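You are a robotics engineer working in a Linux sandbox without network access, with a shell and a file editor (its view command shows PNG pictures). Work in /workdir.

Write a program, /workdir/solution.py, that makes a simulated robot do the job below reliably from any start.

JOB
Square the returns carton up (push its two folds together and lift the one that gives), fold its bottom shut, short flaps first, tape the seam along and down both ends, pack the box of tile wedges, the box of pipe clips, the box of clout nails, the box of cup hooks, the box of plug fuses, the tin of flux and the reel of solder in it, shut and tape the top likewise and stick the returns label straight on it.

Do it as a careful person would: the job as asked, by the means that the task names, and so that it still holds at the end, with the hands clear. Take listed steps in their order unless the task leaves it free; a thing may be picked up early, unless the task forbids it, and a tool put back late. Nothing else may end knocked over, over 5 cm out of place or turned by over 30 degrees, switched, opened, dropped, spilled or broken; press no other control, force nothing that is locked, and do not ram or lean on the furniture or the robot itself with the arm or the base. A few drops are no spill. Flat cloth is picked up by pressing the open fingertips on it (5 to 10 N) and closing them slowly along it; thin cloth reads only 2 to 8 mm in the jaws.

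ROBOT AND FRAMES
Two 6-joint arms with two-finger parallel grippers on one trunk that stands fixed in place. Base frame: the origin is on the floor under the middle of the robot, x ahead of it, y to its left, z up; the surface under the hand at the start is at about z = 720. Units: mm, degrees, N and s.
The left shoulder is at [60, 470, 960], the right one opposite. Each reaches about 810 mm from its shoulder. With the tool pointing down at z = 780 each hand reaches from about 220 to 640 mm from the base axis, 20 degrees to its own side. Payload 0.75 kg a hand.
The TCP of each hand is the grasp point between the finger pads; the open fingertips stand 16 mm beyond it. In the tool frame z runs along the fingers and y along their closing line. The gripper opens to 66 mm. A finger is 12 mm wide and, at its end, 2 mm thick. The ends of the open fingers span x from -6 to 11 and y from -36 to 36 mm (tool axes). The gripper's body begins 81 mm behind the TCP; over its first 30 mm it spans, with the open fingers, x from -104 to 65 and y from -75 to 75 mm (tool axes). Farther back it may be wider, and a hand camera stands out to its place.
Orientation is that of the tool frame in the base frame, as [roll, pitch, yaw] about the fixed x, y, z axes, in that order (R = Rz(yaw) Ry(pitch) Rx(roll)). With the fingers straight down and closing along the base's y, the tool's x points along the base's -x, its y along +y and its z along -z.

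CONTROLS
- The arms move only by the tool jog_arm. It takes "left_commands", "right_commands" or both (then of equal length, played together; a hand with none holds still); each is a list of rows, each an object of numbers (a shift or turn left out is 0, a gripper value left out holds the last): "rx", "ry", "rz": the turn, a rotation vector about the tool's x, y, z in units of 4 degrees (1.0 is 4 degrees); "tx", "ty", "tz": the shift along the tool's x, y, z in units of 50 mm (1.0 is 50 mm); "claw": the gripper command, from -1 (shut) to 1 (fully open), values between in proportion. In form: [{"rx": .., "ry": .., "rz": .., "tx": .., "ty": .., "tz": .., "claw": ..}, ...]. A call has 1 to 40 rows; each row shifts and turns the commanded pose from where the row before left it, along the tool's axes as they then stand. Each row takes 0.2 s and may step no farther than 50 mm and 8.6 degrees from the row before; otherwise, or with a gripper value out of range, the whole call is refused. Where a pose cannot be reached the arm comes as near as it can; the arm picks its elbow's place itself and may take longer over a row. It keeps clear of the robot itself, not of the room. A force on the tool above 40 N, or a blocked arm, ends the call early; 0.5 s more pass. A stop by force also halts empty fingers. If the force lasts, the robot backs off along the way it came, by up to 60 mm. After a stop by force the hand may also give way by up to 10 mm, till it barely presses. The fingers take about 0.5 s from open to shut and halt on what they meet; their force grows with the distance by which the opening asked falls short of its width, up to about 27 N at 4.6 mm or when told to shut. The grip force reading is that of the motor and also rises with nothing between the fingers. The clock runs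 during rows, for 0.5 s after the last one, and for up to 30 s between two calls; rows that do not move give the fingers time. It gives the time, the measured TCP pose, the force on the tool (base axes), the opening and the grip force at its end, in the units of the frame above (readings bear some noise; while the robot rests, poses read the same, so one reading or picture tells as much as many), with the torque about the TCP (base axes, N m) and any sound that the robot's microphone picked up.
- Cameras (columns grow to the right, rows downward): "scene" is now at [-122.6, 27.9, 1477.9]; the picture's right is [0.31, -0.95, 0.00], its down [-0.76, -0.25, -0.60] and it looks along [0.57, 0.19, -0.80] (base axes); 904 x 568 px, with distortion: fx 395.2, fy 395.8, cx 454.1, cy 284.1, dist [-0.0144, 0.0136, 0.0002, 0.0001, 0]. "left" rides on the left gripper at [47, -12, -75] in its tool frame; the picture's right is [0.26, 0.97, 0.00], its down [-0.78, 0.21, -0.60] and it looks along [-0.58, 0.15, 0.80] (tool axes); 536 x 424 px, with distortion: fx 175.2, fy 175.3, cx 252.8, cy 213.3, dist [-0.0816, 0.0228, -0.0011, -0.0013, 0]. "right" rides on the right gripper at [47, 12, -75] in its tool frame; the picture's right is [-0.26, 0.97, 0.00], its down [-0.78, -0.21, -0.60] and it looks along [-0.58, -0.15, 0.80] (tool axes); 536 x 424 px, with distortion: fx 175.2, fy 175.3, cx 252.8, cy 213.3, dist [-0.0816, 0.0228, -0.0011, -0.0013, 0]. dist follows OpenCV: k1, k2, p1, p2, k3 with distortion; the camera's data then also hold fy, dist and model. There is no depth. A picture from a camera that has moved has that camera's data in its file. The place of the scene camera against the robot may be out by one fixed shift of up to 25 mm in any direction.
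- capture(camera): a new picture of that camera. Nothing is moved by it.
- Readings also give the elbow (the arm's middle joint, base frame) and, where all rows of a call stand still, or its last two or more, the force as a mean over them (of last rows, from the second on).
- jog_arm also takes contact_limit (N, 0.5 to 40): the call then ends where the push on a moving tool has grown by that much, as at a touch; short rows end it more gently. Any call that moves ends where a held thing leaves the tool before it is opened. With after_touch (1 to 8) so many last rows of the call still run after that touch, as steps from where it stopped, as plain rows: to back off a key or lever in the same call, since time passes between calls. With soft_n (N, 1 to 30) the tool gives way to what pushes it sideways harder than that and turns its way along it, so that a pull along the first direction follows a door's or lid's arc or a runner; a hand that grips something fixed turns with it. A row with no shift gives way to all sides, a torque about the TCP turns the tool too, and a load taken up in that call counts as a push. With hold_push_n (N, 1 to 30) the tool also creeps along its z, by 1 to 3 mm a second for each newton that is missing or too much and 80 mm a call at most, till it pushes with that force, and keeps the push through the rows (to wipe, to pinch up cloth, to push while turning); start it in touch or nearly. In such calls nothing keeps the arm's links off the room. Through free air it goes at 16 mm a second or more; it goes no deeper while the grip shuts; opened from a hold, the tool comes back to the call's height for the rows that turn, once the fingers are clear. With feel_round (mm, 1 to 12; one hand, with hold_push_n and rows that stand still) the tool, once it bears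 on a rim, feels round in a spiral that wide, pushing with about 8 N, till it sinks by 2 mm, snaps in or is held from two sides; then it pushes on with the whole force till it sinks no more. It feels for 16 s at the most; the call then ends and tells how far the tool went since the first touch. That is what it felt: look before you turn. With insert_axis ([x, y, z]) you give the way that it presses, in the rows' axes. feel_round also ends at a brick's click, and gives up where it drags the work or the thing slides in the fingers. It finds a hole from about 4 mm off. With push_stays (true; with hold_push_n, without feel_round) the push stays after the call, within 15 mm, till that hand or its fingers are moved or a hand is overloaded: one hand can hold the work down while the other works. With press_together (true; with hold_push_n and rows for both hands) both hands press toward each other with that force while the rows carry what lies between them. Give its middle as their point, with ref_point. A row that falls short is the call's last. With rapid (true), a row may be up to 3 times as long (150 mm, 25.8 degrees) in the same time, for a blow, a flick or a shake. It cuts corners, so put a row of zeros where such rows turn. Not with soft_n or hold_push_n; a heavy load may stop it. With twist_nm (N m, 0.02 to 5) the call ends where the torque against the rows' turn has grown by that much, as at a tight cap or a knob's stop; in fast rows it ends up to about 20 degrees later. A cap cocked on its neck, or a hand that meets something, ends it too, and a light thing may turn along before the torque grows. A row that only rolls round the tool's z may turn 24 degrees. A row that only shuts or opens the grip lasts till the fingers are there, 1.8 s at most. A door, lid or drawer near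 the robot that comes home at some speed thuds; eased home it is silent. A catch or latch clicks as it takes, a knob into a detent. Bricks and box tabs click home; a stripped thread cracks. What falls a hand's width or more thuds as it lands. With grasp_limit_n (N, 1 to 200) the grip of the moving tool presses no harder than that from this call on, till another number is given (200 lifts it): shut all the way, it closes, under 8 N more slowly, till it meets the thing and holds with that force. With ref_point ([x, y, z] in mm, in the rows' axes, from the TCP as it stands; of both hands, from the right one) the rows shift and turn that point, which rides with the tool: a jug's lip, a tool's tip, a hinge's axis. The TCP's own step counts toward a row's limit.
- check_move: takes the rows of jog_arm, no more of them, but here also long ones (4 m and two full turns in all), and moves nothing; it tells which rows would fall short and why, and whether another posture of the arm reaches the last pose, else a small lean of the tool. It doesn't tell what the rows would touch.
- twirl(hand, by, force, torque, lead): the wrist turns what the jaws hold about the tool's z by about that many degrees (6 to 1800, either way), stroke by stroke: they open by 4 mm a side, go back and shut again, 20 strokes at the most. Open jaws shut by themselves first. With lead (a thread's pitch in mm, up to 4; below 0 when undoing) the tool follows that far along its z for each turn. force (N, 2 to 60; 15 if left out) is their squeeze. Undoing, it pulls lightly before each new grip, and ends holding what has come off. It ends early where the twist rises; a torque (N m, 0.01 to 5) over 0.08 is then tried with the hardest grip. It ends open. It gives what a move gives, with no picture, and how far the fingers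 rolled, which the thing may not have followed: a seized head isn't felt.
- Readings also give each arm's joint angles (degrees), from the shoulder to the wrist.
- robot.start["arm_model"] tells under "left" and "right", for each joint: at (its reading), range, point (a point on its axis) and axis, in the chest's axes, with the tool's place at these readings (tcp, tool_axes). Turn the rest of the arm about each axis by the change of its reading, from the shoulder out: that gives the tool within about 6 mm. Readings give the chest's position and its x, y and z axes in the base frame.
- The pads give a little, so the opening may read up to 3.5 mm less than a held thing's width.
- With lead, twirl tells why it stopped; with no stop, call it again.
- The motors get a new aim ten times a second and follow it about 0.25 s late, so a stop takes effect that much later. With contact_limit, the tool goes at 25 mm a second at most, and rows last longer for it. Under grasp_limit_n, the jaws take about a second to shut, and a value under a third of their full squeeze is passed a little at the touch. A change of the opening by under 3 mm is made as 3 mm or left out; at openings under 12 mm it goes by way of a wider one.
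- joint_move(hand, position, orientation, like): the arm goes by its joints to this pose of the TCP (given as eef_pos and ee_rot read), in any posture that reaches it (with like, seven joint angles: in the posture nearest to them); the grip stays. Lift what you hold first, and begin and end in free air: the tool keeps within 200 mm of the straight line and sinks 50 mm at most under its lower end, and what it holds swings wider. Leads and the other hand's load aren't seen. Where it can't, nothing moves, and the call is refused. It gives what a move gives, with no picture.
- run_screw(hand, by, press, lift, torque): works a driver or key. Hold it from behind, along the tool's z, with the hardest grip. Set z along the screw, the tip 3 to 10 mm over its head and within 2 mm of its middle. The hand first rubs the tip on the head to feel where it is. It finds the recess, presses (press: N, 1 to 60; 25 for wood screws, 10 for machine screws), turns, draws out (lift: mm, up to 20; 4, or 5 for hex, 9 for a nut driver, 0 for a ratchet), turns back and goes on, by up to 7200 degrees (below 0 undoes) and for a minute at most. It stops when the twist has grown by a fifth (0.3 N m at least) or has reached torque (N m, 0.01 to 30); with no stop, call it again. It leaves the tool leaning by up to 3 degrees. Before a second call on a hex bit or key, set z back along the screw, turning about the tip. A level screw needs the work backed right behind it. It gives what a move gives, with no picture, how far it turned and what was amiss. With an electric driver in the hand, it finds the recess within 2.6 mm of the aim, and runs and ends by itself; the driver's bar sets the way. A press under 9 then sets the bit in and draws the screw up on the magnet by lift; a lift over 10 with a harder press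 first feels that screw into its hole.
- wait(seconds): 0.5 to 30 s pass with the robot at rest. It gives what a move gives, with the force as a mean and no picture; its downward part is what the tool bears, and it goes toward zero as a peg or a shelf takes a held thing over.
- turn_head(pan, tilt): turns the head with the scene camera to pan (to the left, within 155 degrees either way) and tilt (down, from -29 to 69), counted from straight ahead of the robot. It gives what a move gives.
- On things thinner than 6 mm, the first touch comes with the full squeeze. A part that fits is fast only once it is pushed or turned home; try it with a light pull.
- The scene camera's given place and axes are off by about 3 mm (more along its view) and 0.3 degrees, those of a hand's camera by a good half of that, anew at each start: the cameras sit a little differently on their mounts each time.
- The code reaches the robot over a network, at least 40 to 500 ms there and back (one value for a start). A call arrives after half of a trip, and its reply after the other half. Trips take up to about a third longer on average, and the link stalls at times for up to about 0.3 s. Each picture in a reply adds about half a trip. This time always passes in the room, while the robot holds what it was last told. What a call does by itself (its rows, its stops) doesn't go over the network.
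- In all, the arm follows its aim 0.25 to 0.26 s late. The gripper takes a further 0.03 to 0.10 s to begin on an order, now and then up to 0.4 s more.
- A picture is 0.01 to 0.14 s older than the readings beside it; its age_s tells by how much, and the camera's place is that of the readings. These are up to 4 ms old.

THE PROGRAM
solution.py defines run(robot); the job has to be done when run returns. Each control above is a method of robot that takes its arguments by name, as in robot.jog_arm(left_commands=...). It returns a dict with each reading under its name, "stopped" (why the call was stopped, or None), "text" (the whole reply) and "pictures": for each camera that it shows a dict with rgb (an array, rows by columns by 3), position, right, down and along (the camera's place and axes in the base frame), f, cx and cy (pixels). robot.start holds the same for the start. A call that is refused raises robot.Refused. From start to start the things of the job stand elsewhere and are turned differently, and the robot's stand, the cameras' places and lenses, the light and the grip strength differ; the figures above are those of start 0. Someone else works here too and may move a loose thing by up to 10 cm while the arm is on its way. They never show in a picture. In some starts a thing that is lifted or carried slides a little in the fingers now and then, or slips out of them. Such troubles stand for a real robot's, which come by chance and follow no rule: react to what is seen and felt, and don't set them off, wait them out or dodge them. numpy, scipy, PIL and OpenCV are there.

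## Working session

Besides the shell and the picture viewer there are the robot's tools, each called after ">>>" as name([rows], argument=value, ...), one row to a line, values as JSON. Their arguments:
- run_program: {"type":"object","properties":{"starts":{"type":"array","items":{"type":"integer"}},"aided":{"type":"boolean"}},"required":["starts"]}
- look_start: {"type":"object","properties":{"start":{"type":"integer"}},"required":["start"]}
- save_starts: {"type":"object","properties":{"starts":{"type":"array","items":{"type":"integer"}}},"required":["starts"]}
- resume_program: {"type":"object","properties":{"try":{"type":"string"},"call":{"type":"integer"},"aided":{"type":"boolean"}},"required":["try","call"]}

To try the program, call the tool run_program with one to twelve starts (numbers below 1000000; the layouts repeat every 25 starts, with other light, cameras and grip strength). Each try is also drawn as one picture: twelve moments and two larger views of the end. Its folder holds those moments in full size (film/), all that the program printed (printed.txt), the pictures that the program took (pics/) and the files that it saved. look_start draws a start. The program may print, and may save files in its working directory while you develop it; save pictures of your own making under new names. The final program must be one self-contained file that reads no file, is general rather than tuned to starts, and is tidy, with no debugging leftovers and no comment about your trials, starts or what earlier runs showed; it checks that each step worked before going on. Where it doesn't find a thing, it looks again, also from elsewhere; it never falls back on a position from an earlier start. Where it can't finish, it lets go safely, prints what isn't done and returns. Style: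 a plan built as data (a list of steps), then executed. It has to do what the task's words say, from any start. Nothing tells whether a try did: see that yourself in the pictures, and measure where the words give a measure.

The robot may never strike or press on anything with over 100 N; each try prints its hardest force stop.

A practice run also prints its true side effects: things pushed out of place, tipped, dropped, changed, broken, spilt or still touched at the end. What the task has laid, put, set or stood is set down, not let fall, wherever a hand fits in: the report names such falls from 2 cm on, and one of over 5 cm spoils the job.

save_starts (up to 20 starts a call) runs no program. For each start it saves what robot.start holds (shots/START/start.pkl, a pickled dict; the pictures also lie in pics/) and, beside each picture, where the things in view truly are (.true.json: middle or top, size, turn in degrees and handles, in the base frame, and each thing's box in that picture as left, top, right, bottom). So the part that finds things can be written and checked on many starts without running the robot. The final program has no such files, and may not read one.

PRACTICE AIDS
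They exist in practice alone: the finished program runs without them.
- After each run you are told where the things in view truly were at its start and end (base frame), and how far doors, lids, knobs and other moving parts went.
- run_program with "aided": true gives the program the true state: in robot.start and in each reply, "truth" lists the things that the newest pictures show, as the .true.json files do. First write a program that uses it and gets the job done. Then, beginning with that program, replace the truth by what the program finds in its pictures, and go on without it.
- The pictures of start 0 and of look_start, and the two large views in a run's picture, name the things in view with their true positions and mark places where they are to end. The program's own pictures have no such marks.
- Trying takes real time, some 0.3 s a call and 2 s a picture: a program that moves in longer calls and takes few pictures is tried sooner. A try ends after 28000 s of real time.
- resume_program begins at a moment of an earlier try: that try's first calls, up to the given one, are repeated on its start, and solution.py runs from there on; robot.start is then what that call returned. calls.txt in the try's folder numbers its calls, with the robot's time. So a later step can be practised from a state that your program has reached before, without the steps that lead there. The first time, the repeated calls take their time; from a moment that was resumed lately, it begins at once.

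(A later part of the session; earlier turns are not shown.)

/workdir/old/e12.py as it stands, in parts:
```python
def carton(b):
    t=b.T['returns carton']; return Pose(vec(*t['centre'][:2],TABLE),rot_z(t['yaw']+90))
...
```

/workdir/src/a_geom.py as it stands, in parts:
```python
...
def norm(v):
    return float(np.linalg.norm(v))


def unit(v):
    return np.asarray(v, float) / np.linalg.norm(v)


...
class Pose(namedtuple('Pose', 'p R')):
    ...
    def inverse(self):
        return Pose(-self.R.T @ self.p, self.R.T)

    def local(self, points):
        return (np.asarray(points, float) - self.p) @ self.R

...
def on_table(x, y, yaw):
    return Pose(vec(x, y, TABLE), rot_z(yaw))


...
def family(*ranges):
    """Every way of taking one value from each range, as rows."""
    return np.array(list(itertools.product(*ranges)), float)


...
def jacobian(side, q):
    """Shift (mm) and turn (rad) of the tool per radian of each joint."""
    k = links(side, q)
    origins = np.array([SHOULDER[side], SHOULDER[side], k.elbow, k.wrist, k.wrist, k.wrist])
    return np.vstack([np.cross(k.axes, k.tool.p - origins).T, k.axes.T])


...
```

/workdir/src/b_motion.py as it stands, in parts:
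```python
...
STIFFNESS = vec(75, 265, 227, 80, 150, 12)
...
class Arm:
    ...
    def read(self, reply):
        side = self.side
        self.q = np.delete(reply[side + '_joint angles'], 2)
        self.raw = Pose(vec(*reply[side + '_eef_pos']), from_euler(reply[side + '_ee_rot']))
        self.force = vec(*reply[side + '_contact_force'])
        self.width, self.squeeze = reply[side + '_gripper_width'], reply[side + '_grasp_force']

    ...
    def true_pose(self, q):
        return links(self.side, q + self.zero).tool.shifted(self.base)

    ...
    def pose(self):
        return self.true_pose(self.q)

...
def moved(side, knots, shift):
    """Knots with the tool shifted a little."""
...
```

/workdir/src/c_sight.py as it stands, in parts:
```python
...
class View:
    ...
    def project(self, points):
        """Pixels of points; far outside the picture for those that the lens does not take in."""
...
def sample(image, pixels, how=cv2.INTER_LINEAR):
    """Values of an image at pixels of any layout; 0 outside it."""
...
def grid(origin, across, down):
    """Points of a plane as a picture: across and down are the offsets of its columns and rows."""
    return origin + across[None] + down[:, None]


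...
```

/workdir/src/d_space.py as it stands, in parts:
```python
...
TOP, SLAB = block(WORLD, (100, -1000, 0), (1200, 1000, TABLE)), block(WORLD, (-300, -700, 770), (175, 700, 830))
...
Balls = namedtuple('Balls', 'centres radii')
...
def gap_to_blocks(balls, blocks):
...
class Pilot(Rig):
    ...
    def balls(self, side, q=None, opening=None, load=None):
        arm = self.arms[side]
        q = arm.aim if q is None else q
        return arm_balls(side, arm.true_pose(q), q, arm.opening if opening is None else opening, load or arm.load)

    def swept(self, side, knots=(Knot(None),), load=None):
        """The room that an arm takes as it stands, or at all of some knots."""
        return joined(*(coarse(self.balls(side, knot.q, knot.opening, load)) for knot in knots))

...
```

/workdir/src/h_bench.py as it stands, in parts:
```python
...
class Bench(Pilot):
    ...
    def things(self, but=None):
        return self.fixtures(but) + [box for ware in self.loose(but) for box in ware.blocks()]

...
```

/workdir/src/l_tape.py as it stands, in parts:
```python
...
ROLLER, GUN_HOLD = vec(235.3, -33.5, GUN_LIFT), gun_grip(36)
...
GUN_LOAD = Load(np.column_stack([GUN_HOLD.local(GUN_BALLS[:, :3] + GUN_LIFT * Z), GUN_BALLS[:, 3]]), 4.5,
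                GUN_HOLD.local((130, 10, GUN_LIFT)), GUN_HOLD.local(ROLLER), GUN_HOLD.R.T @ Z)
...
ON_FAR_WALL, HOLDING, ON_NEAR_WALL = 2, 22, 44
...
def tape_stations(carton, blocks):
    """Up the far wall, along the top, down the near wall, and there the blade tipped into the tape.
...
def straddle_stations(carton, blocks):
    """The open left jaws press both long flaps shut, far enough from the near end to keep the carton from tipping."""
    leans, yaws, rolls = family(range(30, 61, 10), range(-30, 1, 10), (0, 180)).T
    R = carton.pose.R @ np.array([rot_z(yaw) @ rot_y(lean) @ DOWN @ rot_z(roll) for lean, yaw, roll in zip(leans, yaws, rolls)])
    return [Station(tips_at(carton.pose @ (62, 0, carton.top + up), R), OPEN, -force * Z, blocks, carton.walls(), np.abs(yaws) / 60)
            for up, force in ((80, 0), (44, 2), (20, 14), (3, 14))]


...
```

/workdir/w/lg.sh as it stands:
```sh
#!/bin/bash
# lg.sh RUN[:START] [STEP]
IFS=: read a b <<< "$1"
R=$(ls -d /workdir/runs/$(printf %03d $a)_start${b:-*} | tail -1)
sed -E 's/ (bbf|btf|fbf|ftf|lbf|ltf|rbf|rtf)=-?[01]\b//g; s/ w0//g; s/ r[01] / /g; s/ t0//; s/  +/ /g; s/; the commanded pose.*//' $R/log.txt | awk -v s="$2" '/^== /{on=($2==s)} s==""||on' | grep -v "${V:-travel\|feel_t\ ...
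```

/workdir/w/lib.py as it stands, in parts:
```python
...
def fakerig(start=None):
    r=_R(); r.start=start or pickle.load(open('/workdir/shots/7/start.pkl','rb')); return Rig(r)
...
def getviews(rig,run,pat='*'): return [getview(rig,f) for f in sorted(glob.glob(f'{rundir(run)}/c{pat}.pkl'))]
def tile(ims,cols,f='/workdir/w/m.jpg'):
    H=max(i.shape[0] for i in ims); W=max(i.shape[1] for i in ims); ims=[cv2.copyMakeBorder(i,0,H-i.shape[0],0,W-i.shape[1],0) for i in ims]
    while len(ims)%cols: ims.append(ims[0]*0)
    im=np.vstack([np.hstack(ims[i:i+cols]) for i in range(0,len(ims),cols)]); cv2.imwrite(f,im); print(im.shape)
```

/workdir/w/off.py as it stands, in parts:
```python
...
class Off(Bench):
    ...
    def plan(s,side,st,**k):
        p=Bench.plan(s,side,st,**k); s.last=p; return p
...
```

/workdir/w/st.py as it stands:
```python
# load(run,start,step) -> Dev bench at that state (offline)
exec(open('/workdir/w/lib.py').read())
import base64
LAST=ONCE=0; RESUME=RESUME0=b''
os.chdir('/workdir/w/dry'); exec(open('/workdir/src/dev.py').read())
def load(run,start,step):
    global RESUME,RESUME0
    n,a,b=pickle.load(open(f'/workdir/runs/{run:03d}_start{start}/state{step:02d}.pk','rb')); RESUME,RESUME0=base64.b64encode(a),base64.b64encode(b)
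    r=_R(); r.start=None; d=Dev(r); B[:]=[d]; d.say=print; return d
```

```bash
cd /workdir; for s in 141 137 140; do W=190 w/lg.sh 104:$s 17 | grep -v "carton \|^ \[" | head -42; done; cat x/e63.py
```

```text
== 17 tape the top n=424 t=1388 cpu=79
428 tape L 347,-19,845 e -5,1,3 F -6,11,26 w65
 hand sees tape gun q0.61 517,-442,-4 -> 519,-444,-4 err 8,-2,2
 hand sees tape gun q0.62 519,-444,-4 -> 526,-443,-4 err 15,-1,2
435 take_gun R 570,-447,741 e 0,0,1 F -4,0,4 w50
437 take_gun R 593,-447,809 e 0,0,-2 F -1,-1,-7 w22
443 start_tape R 550,-111,965 e -5,3,-4 F 11,2,-4 w22 heard:rip
445 start_tape R 424,-28,1009 e 0,-3,0 F 6,3,4 w22 heard:rip, rip heard:rip
447 tape L 348,-19,844 e -4,1,3 F -7,13,12 w65
448 tape L 343,-12,851 e -9,7,-31 r4 F -1,-1,-14 w66
449 tape L 332,67,891 e -4,-1,-1 F 2,-3,-2
451 tape L 465,4,843 e -3,-4,3 F 2,-2,22
453 end_tape R 163,106,909 e -4,-2,-4 F -8,5,-3 w22 heard:rip, rip, rip, rip, rip heard:rip
454 bear R 163,106,909 e 0,-3,-4 F -4,-4,-2 w22
456 end_tape R 164,106,910 e -6,1,4 r4 F -7,9,-1 w22
459 end_tape R 193,76,1040 e -2,2,0 F 0,3,-6 w22
460 tape L 466,6,898 e -1,-1,-3 F 1,-1,-2
464 put_back R 570,-448,743 e 2,-3,3 F 0,1,-3 w22
465 put_back R 567,-447,740 e -1,-2,0 F 0,1,-1 w22
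467 put_back R 558,-448,816 e -1,-3,-1 F 3,0,-2 w50
 cover 1.00
 cover 0.62
 cover 1.00
== 17 tape the top n=419 t=1236 cpu=84
423 tape L 347,-16,842 e -1,4,0 F -7,11,25 w65
 hand sees tape gun q0.66 360,-349,-7 -> 358,-349,-6 err -6,0,1
 hand sees tape gun q0.54 358,-349,-6 -> 363,-348,-6 err -1,1,1
430 take_gun R 409,-353,739 e 0,1,-2 F -4,-1,3 w50
432 take_gun R 435,-354,808 e 0,1,-2 F 1,0,-7 w22
438 start_tape R 546,-100,965 e -7,12,-4 r2 F 9,2,-6 w23 heard:rip
440 start_tape R 429,-28,1005 e 7,-4,-5 r2 F 7,3,1 w23 heard:snap, rip
442 tape L 348,-18,843 e -1,3,1 F -7,11,7 w65
443 tape L 343,-12,850 e -5,8,-32 r4 F 0,-1,-14 w66
 TROUBLE stopped in row 4 (left hand): the arm was blocked
444 tape L 327,60,837 e 0,0,0 F -2,3,0
!! tape the top: stopped in row 4 (left hand): the arm was blocked
448 put_back R 403,-346,745 e 5,8,5 F 1,0,-2 w22
449 put_back R 401,-346,743 e 4,8,3 F 1,0,-2 w22
451 put_back R 391,-347,820 e 2,6,3 r2 F 3,2,-2 w50
460 tape L 344,-15,843 e -4,3,1 F -7,12,25 w65
 hand sees tape gun q0.64 359,-343,-5 -> 356,-343,-4 err -6,0,1
 hand sees tape gun q0.53 356,-343,-4 -> 361,-342,-5 err -1,1,0
467 take_gun R 408,-345,742 e 0,2,1 F -1,-1,1 w50
469 take_gun R 433,-348,809 e 1,0,-1 F 0,1,-6 w22
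475 start_tape R 545,-105,965 e -6,7,-4 r2 F 9,2,-5 w23
476 start_tape R 541,-103,965 e -5,6,-4 r2 F 10,1,-6 w23
477 start_tape R 535,-100,966 e -6,6,-4 r2 F 8,2,-6 w24
478 start_tape R 530,-99,967 e -5,5,-5 F 9,1,-7 w24
479 start_tape R 528,-99,969 e -3,3,-3 F 10,1,-6 w24 heard:rip
481 start_tape R 427,-29,1005 e 5,-7,-4 F 7,4,1 w23 heard:rip, rip heard:rip
483 tape L 345,-17,842 e -4,1,1 F -5,8,9 w65
 TROUBLE an arm fell short at row 2 (row 2: the arm would meet the other arm; short by 17.0 mm and 0.0 degrees)
484 tape L 343,-15,848 e 0,0,0 F -2,2,-11 w66 SHORT row 2 hort by 17.0 mm and 0.0 degrees)
!! tape the top: an arm fell short at row 2 (row 2: the arm would meet the other arm; short by 17.0 mm and 0.0 degrees)
 TROUBLE an arm fell short at row 2 (row 2: the arm would meet the other arm; short by 11.0 mm and 1.0 degrees)
488 put_back R 400,-352,741 e 3,2,1 F 0,0,-1 w22
489 put_back R 400,-353,741 e 2,1,1 F 1,1,0 w22
491 put_back R 389,-353,816 e 0,0,-1 F 2,2,-3 w50
498 tape L 349,-15,842 e -2,5,0 F -6,11,25 w64
 hand sees tape gun q0.67 357,-350,-3 -> 357,-351,-2 err -5,-1,1
 hand sees tape gun q0.59 357,-351,-2 -> 364,-350,-2 err 2,0,1
505 take_gun R 407,-352,740 e 0,1,0 F -1,0,1 w50
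507 take_gun R 433,-354,808 e 0,0,-3 F 0,1,-6 w22
513 start_tape R 547,-107,966 e -7,8,-3 r2 F 9,2,-5 w23
514 start_tape R 541,-104,967 e -7,8,-3 r2 F 10,2,-5 w23
== 17 tape the top n=405 t=1418 cpu=87
409 tape L 346,-16,843 e -2,6,1 F -6,9,28 w65
 hand sees tape gun q0.66 392,-565,-3 -> 387,-565,-3 err -13,1,0
 hand sees tape gun q0.56 387,-565,-3 -> 394,-567,-2 err -6,-1,1
416 take_gun R 437,-568,741 e -2,0,1 F -2,0,3 w51
418 take_gun R 463,-570,810 e -1,-2,-1 F 0,-1,-6 w22
424 start_tape R 547,-111,966 e -4,4,-3 r2 F 9,0,-5 w22
425 start_tape R 542,-108,967 e -4,4,-3 r2 F 9,2,-6 w22
426 start_tape R 536,-103,968 e -5,6,-3 F 10,2,-5 w23
427 start_tape R 534,-103,969 e -2,3,-3 F 9,1,-6 w23 heard:rip
429 start_tape R 424,-31,1005 e 4,-5,-4 r2 F 6,4,2 w23 heard:rip, rip, rip heard:rip
431 tape L 348,-19,843 e 0,3,1 F -6,10,6 w65
432 tape L 343,-11,851 e -5,11,-31 r4 F 0,-2,-13 w66
433 tape L 331,67,892 e 0,1,0 F 2,-4,-1 heard:rip
435 tape L 463,8,837 e 0,1,-2 F -4,3,17
437 end_tape R 167,103,912 e 6,-2,0 F -4,3,-2 w22 heard:rip, rip, rip, rip, rip heard:rip
438 bear R 168,102,911 e 3,0,-2 F -5,7,-4 w22
439 bear R 169,101,910 e 1,-1,-2 F -5,9,-5 w23
441 end_tape R 178,94,906 e 4,-3,0 F -5,8,-6 w23 heard:rip
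442 bear R 179,94,906 e 2,-2,0 F -5,9,-6 w23
445 end_tape R 204,63,1038 e 1,-1,-2 F 0,1,-7 w22 heard:snap
446 tape L 466,8,901 e 3,2,0 F 1,-1,-3
450 put_back R 429,-569,742 e 3,-2,2 F 2,-1,-3 w22
451 put_back R 427,-568,741 e 1,-1,1 F 1,0,-2 w22
453 put_back R 419,-567,817 e 1,0,0 F 1,-2,-3 w50
 cover 1.00
 cover 1.00
 cover 1.00

def probe(b,tag):
    v=b.capture('scene'); t=b.T['red tape gun']; ci=b.T.get('returns carton inside'); arm=b.right
    if t['seen']!=b.n: b.say('   PROBE',tag,'unseen'); return
    P=arm.pose@GUN_HOLD.inverse(); h=vec(*t['handles'][0]); d=unit(vec(*t['centre'])-h); d0=unit(P.R@vec(93.6,16.7,0))
    ax=np.cross(d0,d); R=from_rotvec(np.degrees(ax))@P.R; roller=h+R@(ROLLER-GUN_LIFT*Z); c=b.carton
    C=on_table(*ci['top'][:2],yaw_of(c.pose)+wrap(ci['yaw']-yaw_of(c.pose),180)) if ci else c.pose
    L=lambda p,C=C:I_(C.local(p)-c.top*Z)
    b.say('   PROBE',tag,'true',L(roller),'model',L(P@ROLLER,c.pose),'goal',L(arm.goal@GUN_LOAD.point,c.pose),'| handle',I_(P.local(h)-GUN_LIFT*Z),'rot',I_(np.degrees(P.R.T@ax)),'| carton',I_(c.pose.local(C.p)[:2]),'F',I_(c.pose.R.T@arm.force),'w%.1f'%arm.width)
_go,_st,_bear=gun_offset,start_tape,bear
def gun_offset(v,a):
    r=_go(v,a); probe(B[0],'first%+.0f'%r); return r
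def start_tape(b,run):
    try: return _st(b,run)
    finally: probe(b,'top')
def bear(b,k,ax):
    r=_bear(b,k,ax); probe(b,'wall'); return r
```

```bash
cd /workdir; cat > w/t80.py <<'Q'
exec(open('/workdir/w/st.py').read())
for st,step in ((140,17),(140,6),(141,17)):
    b=load(104,st,step); carton=b.carton; blocks=b.things(b.gun)
    run = b.plan('right', tape_stations(carton, blocks), turn=11, beside=[None], load=GUN_LOAD)
    first, second = (b.swept('right', knots, GUN_LOAD) for knots in (run.knots[:HOLDING + 1], run.knots[HOLDING:]))
    press = b.plan('left', straddle_stations(carton, blocks), beside=[None, None, None, first])
    print(st,step,'pick',family(range(30, 61, 10), range(-30, 1, 10), (0, 180))[press.picks[0]],'room',press.room, 'q',press.knots[-1].q.round())
    R=b.balls('right',run.knots[HOLDING].q,0,GUN_LOAD); T=b.right.true_pose(run.knots[HOLDING].q)
    print(' right',T.p.round(),T.R.round(2).T.tolist(), 'roller',carton.pose.local(T@GUN_LOAD.point).round())
    for up in (0,10,20,40):
        q=moved('left',[press.knots[-1]],up*Z)[0].q; Lb=b.balls('left',q,66); P=b.left.true_pose(q)
        D=distance.cdist(Lb.centres,R.centres)-Lb.radii[:,None]-R.radii; i,j=np.unravel_index(D.argmin(),D.shape)
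        print('  up',up,'gap %.0f'%D.min(),'L',P.local(Lb.centres[i]).round(),Lb.radii[i],'R',T.local(R.centres[j]).round(),R.radii[j],'at',Lb.centres[i].round(),R.centres[j].round())
    print('  left',P.p.round(),P.R.round(2).T.tolist())
Q
python3 w/t80.py; ls runs/104_start140/film | head -20; grep -n "" runs/104_start140/log.txt | sed -n '/== 17/,/== 18/p' | grep "\[" | cut -c1-100
```

```text
140 17 pick [ 30.   0. 180.] room 11.197245508974902 q [ 65.  37.  82. -28.  39.  54.]
 right [ 415.  -41. 1011.] [[-0.05, 0.73, 0.69], [0.72, -0.45, 0.53], [0.69, 0.52, -0.5]] roller [-66.  -0. 117.]
  up 0 gap 11 L [ -96.  -17. -132.] 8.0 R [ -2. -20. -42.] 6.0 at [ 356.  -47. 1004.] [ 372.  -56. 1020.]
  up 10 gap 6 L [ -96.  -17. -132.] 8.0 R [ -2. -20. -42.] 6.0 at [ 356.  -47. 1014.] [ 372.  -56. 1020.]
  up 20 gap -0 L [ -96.  -17. -132.] 8.0 R [  7. -21. -55.] 6.0 at [ 356.  -46. 1024.] [ 362.  -55. 1033.]
  up 40 gap -8 L [ -96.  -17. -100.] 8.0 R [ -2. -20. -42.] 6.0 at [ 369.  -53. 1016.] [ 372.  -56. 1020.]
  left [347. -23. 882.] [[-0.77, 0.39, -0.5], [0.45, 0.89, -0.0], [0.44, -0.23, -0.87]]
140 6 pick [60.  0.  0.] room 21.861572265625 q [ 80.  34.  86. -72.  53. -76.]
 right [ 380.  -56. 1095.] [[-0.18, 0.7, 0.69], [0.79, -0.31, 0.53], [0.59, 0.64, -0.5]] roller [-66.  -0. 201.]
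  up 0 gap 77 L [ 58.  21. -91.] 7.0 R [-23. -68. -86.] 7.0 at [ 252.  -56. 1016.] [ 280. -106. 1086.]
  up 10 gap 70 L [ 58.  21. -91.] 7.0 R [-23. -68. -86.] 7.0 at [ 252.  -56. 1026.] [ 280. -106. 1086.]
  up 20 gap 63 L [ 58.  21. -79.] 7.0 R [-23. -68. -86.] 7.0 at [ 262.  -58. 1030.] [ 280. -106. 1086.]
  up 40 gap 49 L [ 58.  21. -79.] 7.0 R [ -9. -68. -86.] 7.0 at [ 261.  -57. 1049.] [ 278.  -97. 1096.]
  left [305. -48. 959.] [[0.48, -0.14, 0.86], [-0.28, -0.96, 0.0], [0.83, -0.25, -0.5]]
141 17 pick [ 30.   0. 180.] room 11.197246923788747 q [ 67.  38.  82. -32.  40.  58.]
 right [ 418.  -39. 1011.] [[-0.04, 0.73, 0.69], [0.71, -0.46, 0.53], [0.7, 0.51, -0.5]] roller [-66.   0. 117.]
  up 0 gap 11 L [ -96.  -17. -132.] 8.0 R [ -2. -20. -42.] 6.0 at [ 358.  -44. 1004.] [ 374.  -53. 1020.]
  up 10 gap 6 L [ -96.  -17. -132.] 8.0 R [ -2. -20. -42.] 6.0 at [ 358.  -44. 1014.] [ 374.  -53. 1020.]
  up 20 gap -0 L [ -96.  -17. -132.] 8.0 R [  7. -21. -55.] 6.0 at [ 358.  -44. 1024.] [ 364.  -52. 1033.]
  up 40 gap -8 L [ -96.  -17. -116.] 8.0 R [  7. -21. -55.] 6.0 at [ 364.  -47. 1030.] [ 364.  -52. 1033.]
  left [349. -21. 881.] [[-0.77, 0.41, -0.5], [0.47, 0.88, -0.0], [0.44, -0.24, -0.87]]
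00_0s.png
01_268s.png
02_564s.png
03_784s.png
04_1005s.png
05_1154s.png
06_1278s.png
07_1420s.png
08_1466s.png
09_1524s.png
10_1637s.png
11_1687s.png
536:   [406s] C 455,23,772 y-27 t90 btf=53 bw=91
543:   [412r]
547:   [415r]
552:   [419s] C 455,23,772 y-27 t90 btf=90 bw=91 ftf=90 ltf=90 lw=89 rtf=90 rw=89
554:   [422s] C 455,23,772 y-27 t90 btf=90 bw=91 ftf=90 ltf=90 lw=89 rtf=90 rw=89
555:   [423s] C 455,23,772 y-27 t90 btf=90 bw=91 ftf=90 ltf=90 lw=89 rtf=90 rw=89
562:   [430s] C 455,23,772 y-27 t90 btf=90 bw=91 ftf=90 ltf=90 lw=89 rtf=90 rw=89
572:   [440s] C 456,23,772 y-27 t90 btf=90 bw=91 ftf=90 ltf=90 lw=89 rtf=90 rw=89
576:   [443s] C 456,23,772 y-27 t90 btf=90 bw=91 ftf=90 ltf=90 lw=89 rtf=90 rw=89
587:   [455s] C 456,22,772 y-27 t90 btf=90 bw=91
593:   [458r]
```

```bash
cd /workdir; for s in 140 141 142 144 135 146 147 143; do echo "-- $s"; sed -n '/== 17/,/== 18/p' runs/104_start$s/log.txt | grep "PROBE wall\|cover" | tail -5 | cut -c1-150 | sed 's/PROBE//; s/| handle.*| carton/ C/' | tr '\n' ';'; echo; done; echo BOTTOM; grep -h "PROBE" runs/105_start14[0-1]/log.txt | cut -c1-170 | head -24
```

```text
-- 140
    wall true 89,45,-38 model 129,-4,-16 goal 130,-3,-13  C 44,-39 F 9,-5,-5 w22.8;    wall true 91,53,-56 model 124,-2,-32 goal 126,-3,-30  C 44,-39 F 9,-5,-6 w22.8;   cover 1.00;   cover 1.00;   cover 1.00;
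-- 141
    wall true 132,-5,-11 model 140,1,-18 goal 140,-3,-13  C 4,3 F 2,5,-2 w21.8;    wall true 131,-6,-11 model 139,-2,-18 goal 140,-3,-30  C 4,3 F 10,-5,-1 w21.8;   cover 1.00;   cover 0.62;   cover 1.00;
-- 142
    wall true 67,9,-7 model 145,-11,-17 goal 143,-12,-13  C 70,-23 F 3,4,-1 w21.8;    wall true 68,9,-11 model 144,-12,-18 goal 143,-11,-30  C 70,-23 F 11,-4,-1 w21.8;   cover 1.00;   cover 0.62;   cover 1.00;
-- 144
    wall true 132,-3,-11 model 143,-5,-17 goal 142,-4,-13  C 5,1 F 3,4,-2 w22.0;    wall true 131,-3,-9 model 142,-7,-16 goal 142,-4,-30  C 5,1 F 10,-4,0 w22.0;   cover 1.00;   cover 0.62;   cover 1.00;
-- 135

-- 146

-- 147

-- 143
    wall true 131,-2,-11 model 142,2,-17 goal 141,2,-13  C 4,4 F 3,3,-3 w21.8;    wall true 130,-1,-10 model 142,1,-16 goal 141,2,-30  C 4,4 F 10,-4,-2 w21.8;   cover 1.00;   cover 0.69;   cover 1.00;
BOTTOM
   PROBE first+3 true -158,5,-43 model -163,-1,-40 goal -161,0,-46 | handle 3,-1,0 rot 0,-2,-1 | carton 0,-1 F 5,4,-6 w21.8
   PROBE wall true -135,3,-8 model -109,0,-3 goal -106,-1,-1 | handle 4,-7,-1 rot 0,-1,7 | carton 3,-1 F -6,0,-7 w22.6
   PROBE corner true -131,4,2 model -109,2,4 goal -109,-3,13 | handle 5,-7,1 rot 0,0,7 | carton 0,-1 F -7,-5,-1 w22.6
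   PROBE air true -122,-10,25 model -111,-4,22 goal -114,-2,21 | handle 4,-4,2 rot 0,2,3 | carton 0,-1 F -1,0,-3 w21.8
   PROBE hold true -70,-5,12 model -58,-4,10 goal -66,-2,12 | handle 3,-3,1 rot 0,1,3 | carton 0,-1 F 0,0,-1 w21.8
   PROBE k27 true -19,0,12 model -5,1,9 goal -6,-2,12 | handle 3,-3,0 rot 0,1,4 | carton 1,-1 F -2,-3,4 w21.8
   PROBE k32 true 41,0,11 model 56,2,8 goal 54,-2,12 | handle 3,-3,0 rot 0,1,4 | carton 1,-1 F -1,-2,3 w21.8
   PROBE k38 true 118,-2,11 model 132,-3,8 goal 126,-2,12 | handle 3,-2,-1 rot 0,0,3 | carton 1,-1 F 0,3,0 w21.8
   PROBE k44 true 139,-2,-10 model 144,-2,-17 goal 137,-2,-13 | handle 2,-1,-1 rot 0,0,2 | carton 0,0 F 7,-2,-2 w21.8
   PROBE low true 138,-3,-52 model 142,-1,-59 goal 143,-2,-54 | handle 1,0,-1 rot 0,1,2 | carton 0,0 F 7,-1,-1 w21.8
   PROBE first+1 true -161,-10,-41 model -164,-2,-39 goal -161,0,-46 | handle 2,-1,0 rot 0,-1,-1 | carton 1,9 F 6,4,-5 w21.8
   PROBE wall true -135,-7,-6 model -123,0,-3 goal -124,1,-3 | handle 2,-4,-1 rot 0,-1,4 | carton 1,9 F -6,-1,-7 w22.2
   PROBE corner true -130,-2,5 model -118,7,5 goal -112,1,12 | handle 2,-4,0 rot 0,0,4 | carton 1,9 F -6,-5,1 w21.8
   PROBE air true -119,-17,30 model -115,-2,27 goal -114,1,21 | handle 1,-2,0 rot 0,1,2 | carton 0,9 F 1,4,-4 w21.8
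   PROBE hold true -73,-7,14 model -65,4,11 goal -66,1,12 | handle 0,-4,-1 rot 0,0,3 | carton 0,9 F -3,-4,4 w21.8
   PROBE k27 true -13,-1,13 model -4,3,10 goal -6,1,12 | handle 0,-3,-2 rot 0,-1,3 | carton 0,5 F -2,-5,3 w21.8
   PROBE k32 true 49,3,13 model 57,4,9 goal 54,1,12 | handle -1,-2,-4 rot 0,-2,3 | carton 0,5 F -2,-5,2 w21.8
   PROBE k38 true 145,0,0 model 146,2,-2 goal 126,1,12 | handle -1,0,-3 rot 0,-1,0 | carton 0,5 F -1,4,-5 w21.8
   PROBE k44 true 139,3,-14 model 136,2,-13 goal 137,1,-13 | handle -2,1,-5 rot 0,-2,-1 | carton 0,5 F 6,0,0 w21.8
   PROBE low true 139,6,-55 model 135,3,-54 goal 137,1,-54 | handle -3,2,-7 rot 1,-4,-1 | carton 0,5 F 6,0,-1 w21.8
   PROBE first+3 true -159,-4,-42 model -162,-2,-39 goal -161,0,-46 | handle 3,-2,-1 rot 0,-2,-1 | carton 1,9 F 5,3,-6 w21.8
   PROBE wall true -134,-7,-7 model -123,-3,-2 goal -124,-1,-3 | handle 4,-6,-1 rot 0,-1,4 | carton 1,9 F -6,-1,-8 w21.8
   PROBE corner true -128,0,3 model -117,6,6 goal -112,-1,12 | handle 3,-5,0 rot 0,-1,4 | carton 1,9 F -8,-6,1 w21.8
   PROBE air true -117,-11,21 model -112,0,20 goal -114,-1,21 | handle 2,-3,0 rot 0,0,2 | carton 1,9 F -3,-6,-5 w21.8
```

```bash
cd /workdir; cat > w/t81.py <<'Q'
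exec(open('/workdir/w/st.py').read())
np.set_printoptions(precision=2,suppress=True,linewidth=150)
for st,step in ((141,17),(141,6)):
    b=load(104,st,step); carton=b.carton; blocks=b.things(b.gun)
    run = b.plan('right', tape_stations(carton, blocks), turn=11, beside=[None], load=GUN_LOAD)
    for k in range(39,len(run.knots)-2):
        q=run.knots[k].q; T=b.right.true_pose(q); J=jacobian('right',q); r=T.R@GUN_LOAD.point
        Jp=J[:3]+np.cross(J[3:].T,r).T; C=carton.pose.R.T@(Jp/STIFFNESS/1000)@Jp.T@carton.pose.R; K=np.linalg.inv(C)
        G=carton.pose.inverse()@T@GUN_HOLD.inverse(); B_=b.balls('right',q,0,GUN_LOAD)
        d=np.array([gap_to_blocks(Balls(B_.centres[i:i+1],B_.radii[i:i+1]),[SLAB]) for i in range(len(B_.radii))]); i=d.argmin()
        print(k,(carton.pose.local(T@GUN_LOAD.point)-carton.top*Z).round(),'slope %.0f'%np.degrees(np.arcsin(-G.R[2,0])),'q',q.round(),'slab %.0f'%d[i],T.local(B_.centres[i]).round(), *(['C',C[0],C[1,1:],C[2,2].round(2),'Kz',K[2]] if k==45 else []))
Q
python3 w/t81.py
```

```text
39 [136.  -0.  12.] slope 50 q [ 88.  23.  92. 109. -49.  52.] slab 100 [-5.  1. 14.]
40 [148.   0.  10.] slope 42 q [ 93.  29.  89. 103. -57.  54.] slab 81 [-128.  -15.   61.]
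41 [150.   0.   5.] slope 34 q [ 96.  34.  88.  97. -63.  56.] slab 70 [-128.  -15.   61.]
42 [150.   0.  -2.] slope 26 q [ 99.  40.  88.  91. -68.  57.] slab 44 [-23. -68. -86.]
43 [140.   0.  -8.] slope 22 q [ 99.  41.  90.  87. -69.  59.] slab 23 [-23. -68. -86.]
44 [137.   0. -13.] slope 26 q [ 98.  38.  93.  87. -66.  62.] slab 32 [-23. -68. -86.]
45 [137.  -0. -30.] slope 30 q [ 97.  37.  95.  87. -63.  66.] slab 30 [-23. -68. -86.] C [ 5.13 -0.68 -0.84] [ 1.37 -0.82] 2.9 Kz [0.12 0.34 0.48]
46 [137.   0. -48.] slope 34 q [ 95.  36.  98.  86. -60.  71.] slab 26 [-23. -68. -86.]
47 [137.   0. -48.] slope 34 q [ 95.  36.  98.  86. -60.  71.] slab 26 [-23. -68. -86.]
48 [137.   0. -48.] slope 34 q [ 95.  36.  98.  86. -60.  71.] slab 26 [-23. -68. -86.]
49 [137.   0. -48.] slope 42 q [ 92.  30. 101.  88. -52.  72.] slab 49 [-72.  -4.  41.]
50 [137.  -0. -48.] slope 50 q [ 88.  25. 103.  92. -44.  72.] slab 63 [-72.  -4.  41.]
51 [139.   0. -48.] slope 56 q [ 84.  22. 104.  96. -37.  70.] slab 100 [-5.  1. 14.]
52 [141.   0. -48.] slope 61 q [ 81.  20. 104. 100. -32.  67.] slab 100 [-5.  1. 14.]
53 [145.  -0. -48.] slope 58 q [ 83.  21. 103. 100. -35.  67.] slab 77 [-60.  -0.  33.]
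39 [136.  -0.  12.] slope 50 q [ 87.   8.  97. 116. -46.  37.] slab 100 [-5.  1. 15.]
40 [148.  -0.  10.] slope 42 q [ 93.  12.  98. 106. -53.  43.] slab 100 [-5.  1. 15.]
41 [150.   0.   5.] slope 34 q [ 97.  16. 101.  97. -58.  49.] slab 100 [-5.  1. 15.]
42 [150.   0.  -2.] slope 26 q [100.  20. 103.  90. -63.  53.] slab 100 [-5.  1. 14.]
43 [140.  -0.  -8.] slope 18 q [101.  25. 106.  83. -68.  56.] slab 100 [-5.  1. 14.]
44 [137.   0. -13.] slope 18 q [101.  25. 106.  83. -68.  57.] slab 100 [-5.  1. 14.]
45 [137.  -0. -30.] slope 18 q [101.  27. 107.  82. -68.  60.] slab 70 [-23. -68. -86.] C [ 4.14 -1.08 -0.71] [ 1.34 -0.58] 3.2 Kz [0.14 0.29 0.4 ]
46 [137.  -0. -54.] slope 18 q [101.  31. 107.  81. -69.  63.] slab 46 [-23. -68. -86.]
47 [137.   0. -54.] slope 26 q [ 99.  24. 110.  83. -62.  65.] slab 85 [-128.  -15.   61.]
48 [137.   0. -54.] slope 34 q [ 96.  17. 112.  85. -55.  66.] slab 100 [-5.  1. 14.]
49 [137.   0. -54.] slope 42 q [ 92.  12. 113.  90. -46.  64.] slab 100 [-5.  1. 14.]
50 [137.   0. -54.] slope 50 q [ 86.   8. 112.  97. -37.  59.] slab 100 [-5.  1. 14.]
51 [139.  -0. -54.] slope 56 q [ 82.   6. 110. 106. -31.  52.] slab 100 [-5.  1. 14.]
52 [141.  -0. -54.] slope 61 q [ 79.   4. 109. 116. -27.  44.] slab 100 [-5.  1. 14.]
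53 [145.  -0. -54.] slope 58 q [ 82.   6. 109. 112. -30.  48.] slab 100 [-5.  1. 15.]
```

```bash
cd /workdir; ls runs/104_start141/c45* runs/104_start144/c4[5-9]*_scene* | tr '\n' ' '; sed -n '/== 17/,/== 18/p' runs/104_start141/log.txt | grep "\[4[45]" | cut -c1-120; python3 w/z.py 104:141 3 420 200 320,20,830 452 455 457 461 2>&1 | tail -3
```

```text
runs/104_start141/c455_scene.pkl runs/104_start141/c457_scene.pkl runs/104_start144/c455_scene.pkl runs/104_start144/c457_scene.pkl runs/104_start144/c469_scene.pkl runs/104_start144/c474_scene.pkl runs/104_start144/c487_scene.pkl runs/104_start144/c488_scene.pkl runs/104_start144/c495_scene.pkl runs/104_start144/c496_scene.pkl    [441s] C 450,22,772 y-28 t90 btf=90 bw=92 ftf=90 ltf=91 lw=88 rtf=90
   [442s] C 450,22,772 y-28 t90 btf=90 bw=92 ftf=90 ltf=91 lw=88 rtf=90
   [446s] C 450,22,772 y-28 t90 btf=90 bw=92 ftf=90 ltf=91 lw=88
   [455s] btf=90 bw=92 ftf=90 ltf=91 lw=88 rtf=90 rw=88
   [457s] btf=90 bw=92 ftf=90 ltf=91 lw=88 rtf=90 rw=88
(420, 1260, 3)
```

View /workdir/w/m.jpg

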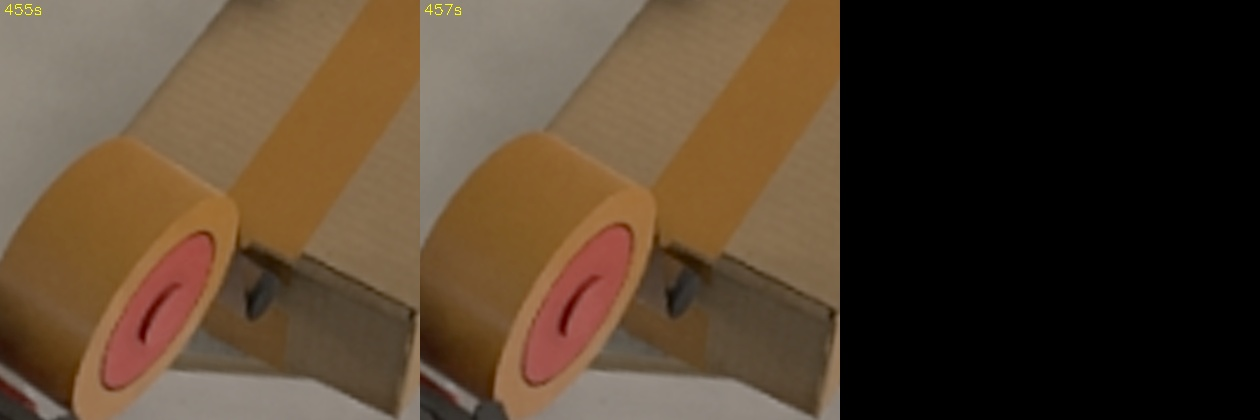

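```bash
cd /workdir; grep -n "GUN_PARTS" -B2 -A8 src/f_looks.py | head -40; cat > w/t82.py <<'Q'
exec(open('/workdir/w/z.py').read().split("if __name__")[0])
rig=fakerig(); ims=[]
import glob
for st in (141,137,140,144,143,142):
    d=f'/workdir/runs/104_start{st}'
    best=[]
    for v in getviews(rig,d,'0[3-5]*_right'):
        D=pickle.load(open(f'{d}/c{v.n:03d}_right.pkl','rb')); t=[t for t in D['truth'] or [] if t['name']=='red tape gun']
        if not t: continue
        G=on_table(*t[0]['handles'][0][:2],t[0]['yaw']); P=G@(222,-22,50); r=P-v.pose.p
        if unit(r)@v.pose.R[:,2]>0.6: best.append((norm(r)*(1+3*(1+unit(r)[2])),v,G))
    if best:
        _,v,G=min(best,key=lambda r:r[0])
        im=sample(v.rgb,v.project(grid(G@(215,-15,54),np.linspace(-50,50,400)[:,None]*G.R[:,0],-np.linspace(-50,50,400)[:,None]*G.R[:,1])),cv2.INTER_CUBIC)[:,:,::-1].copy()
        for u,w in((235.3,-33.5),(224.3,-9)): cv2.circle(im,(int((u-165)*4),int((35-w)*4)),3,(0,255,0),-1)
        ims.append(im)
tile(ims,3)
Q
python3 w/t82.py
```

```text
62-# The gun lies on its side; its axes start on the table under the handle, with x toward the nose.
63-GUN_LIFT = 29.0
64:GUN_PARTS = [Part('red', family((-58, 68), (-11, 11), (14, 44))), Part('dim', drum(235, -34, 11, (4, 54))),
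65-             Part('tape', drum(131, 25, 54, (4, 54))), Part(None, drum(131, 25, 53, (54,))),
66-             Part('red', drum(131, 25, 37, (55,)))]
67-# The label's axes start under its middle, with x toward the feeder that it stands out from.
68-LABEL_LIFT = 75.0
69-LABEL_PARTS = [Part('dark', family((-25, 83), (-59, 59), (0, LABEL_LIFT - 1))), Part('pale', plate(114, 76, LABEL_LIFT), Z),
70-               Part(None, plate(100, 64, LABEL_LIFT), Z)]
71-
72-
(800, 1200, 3)
```

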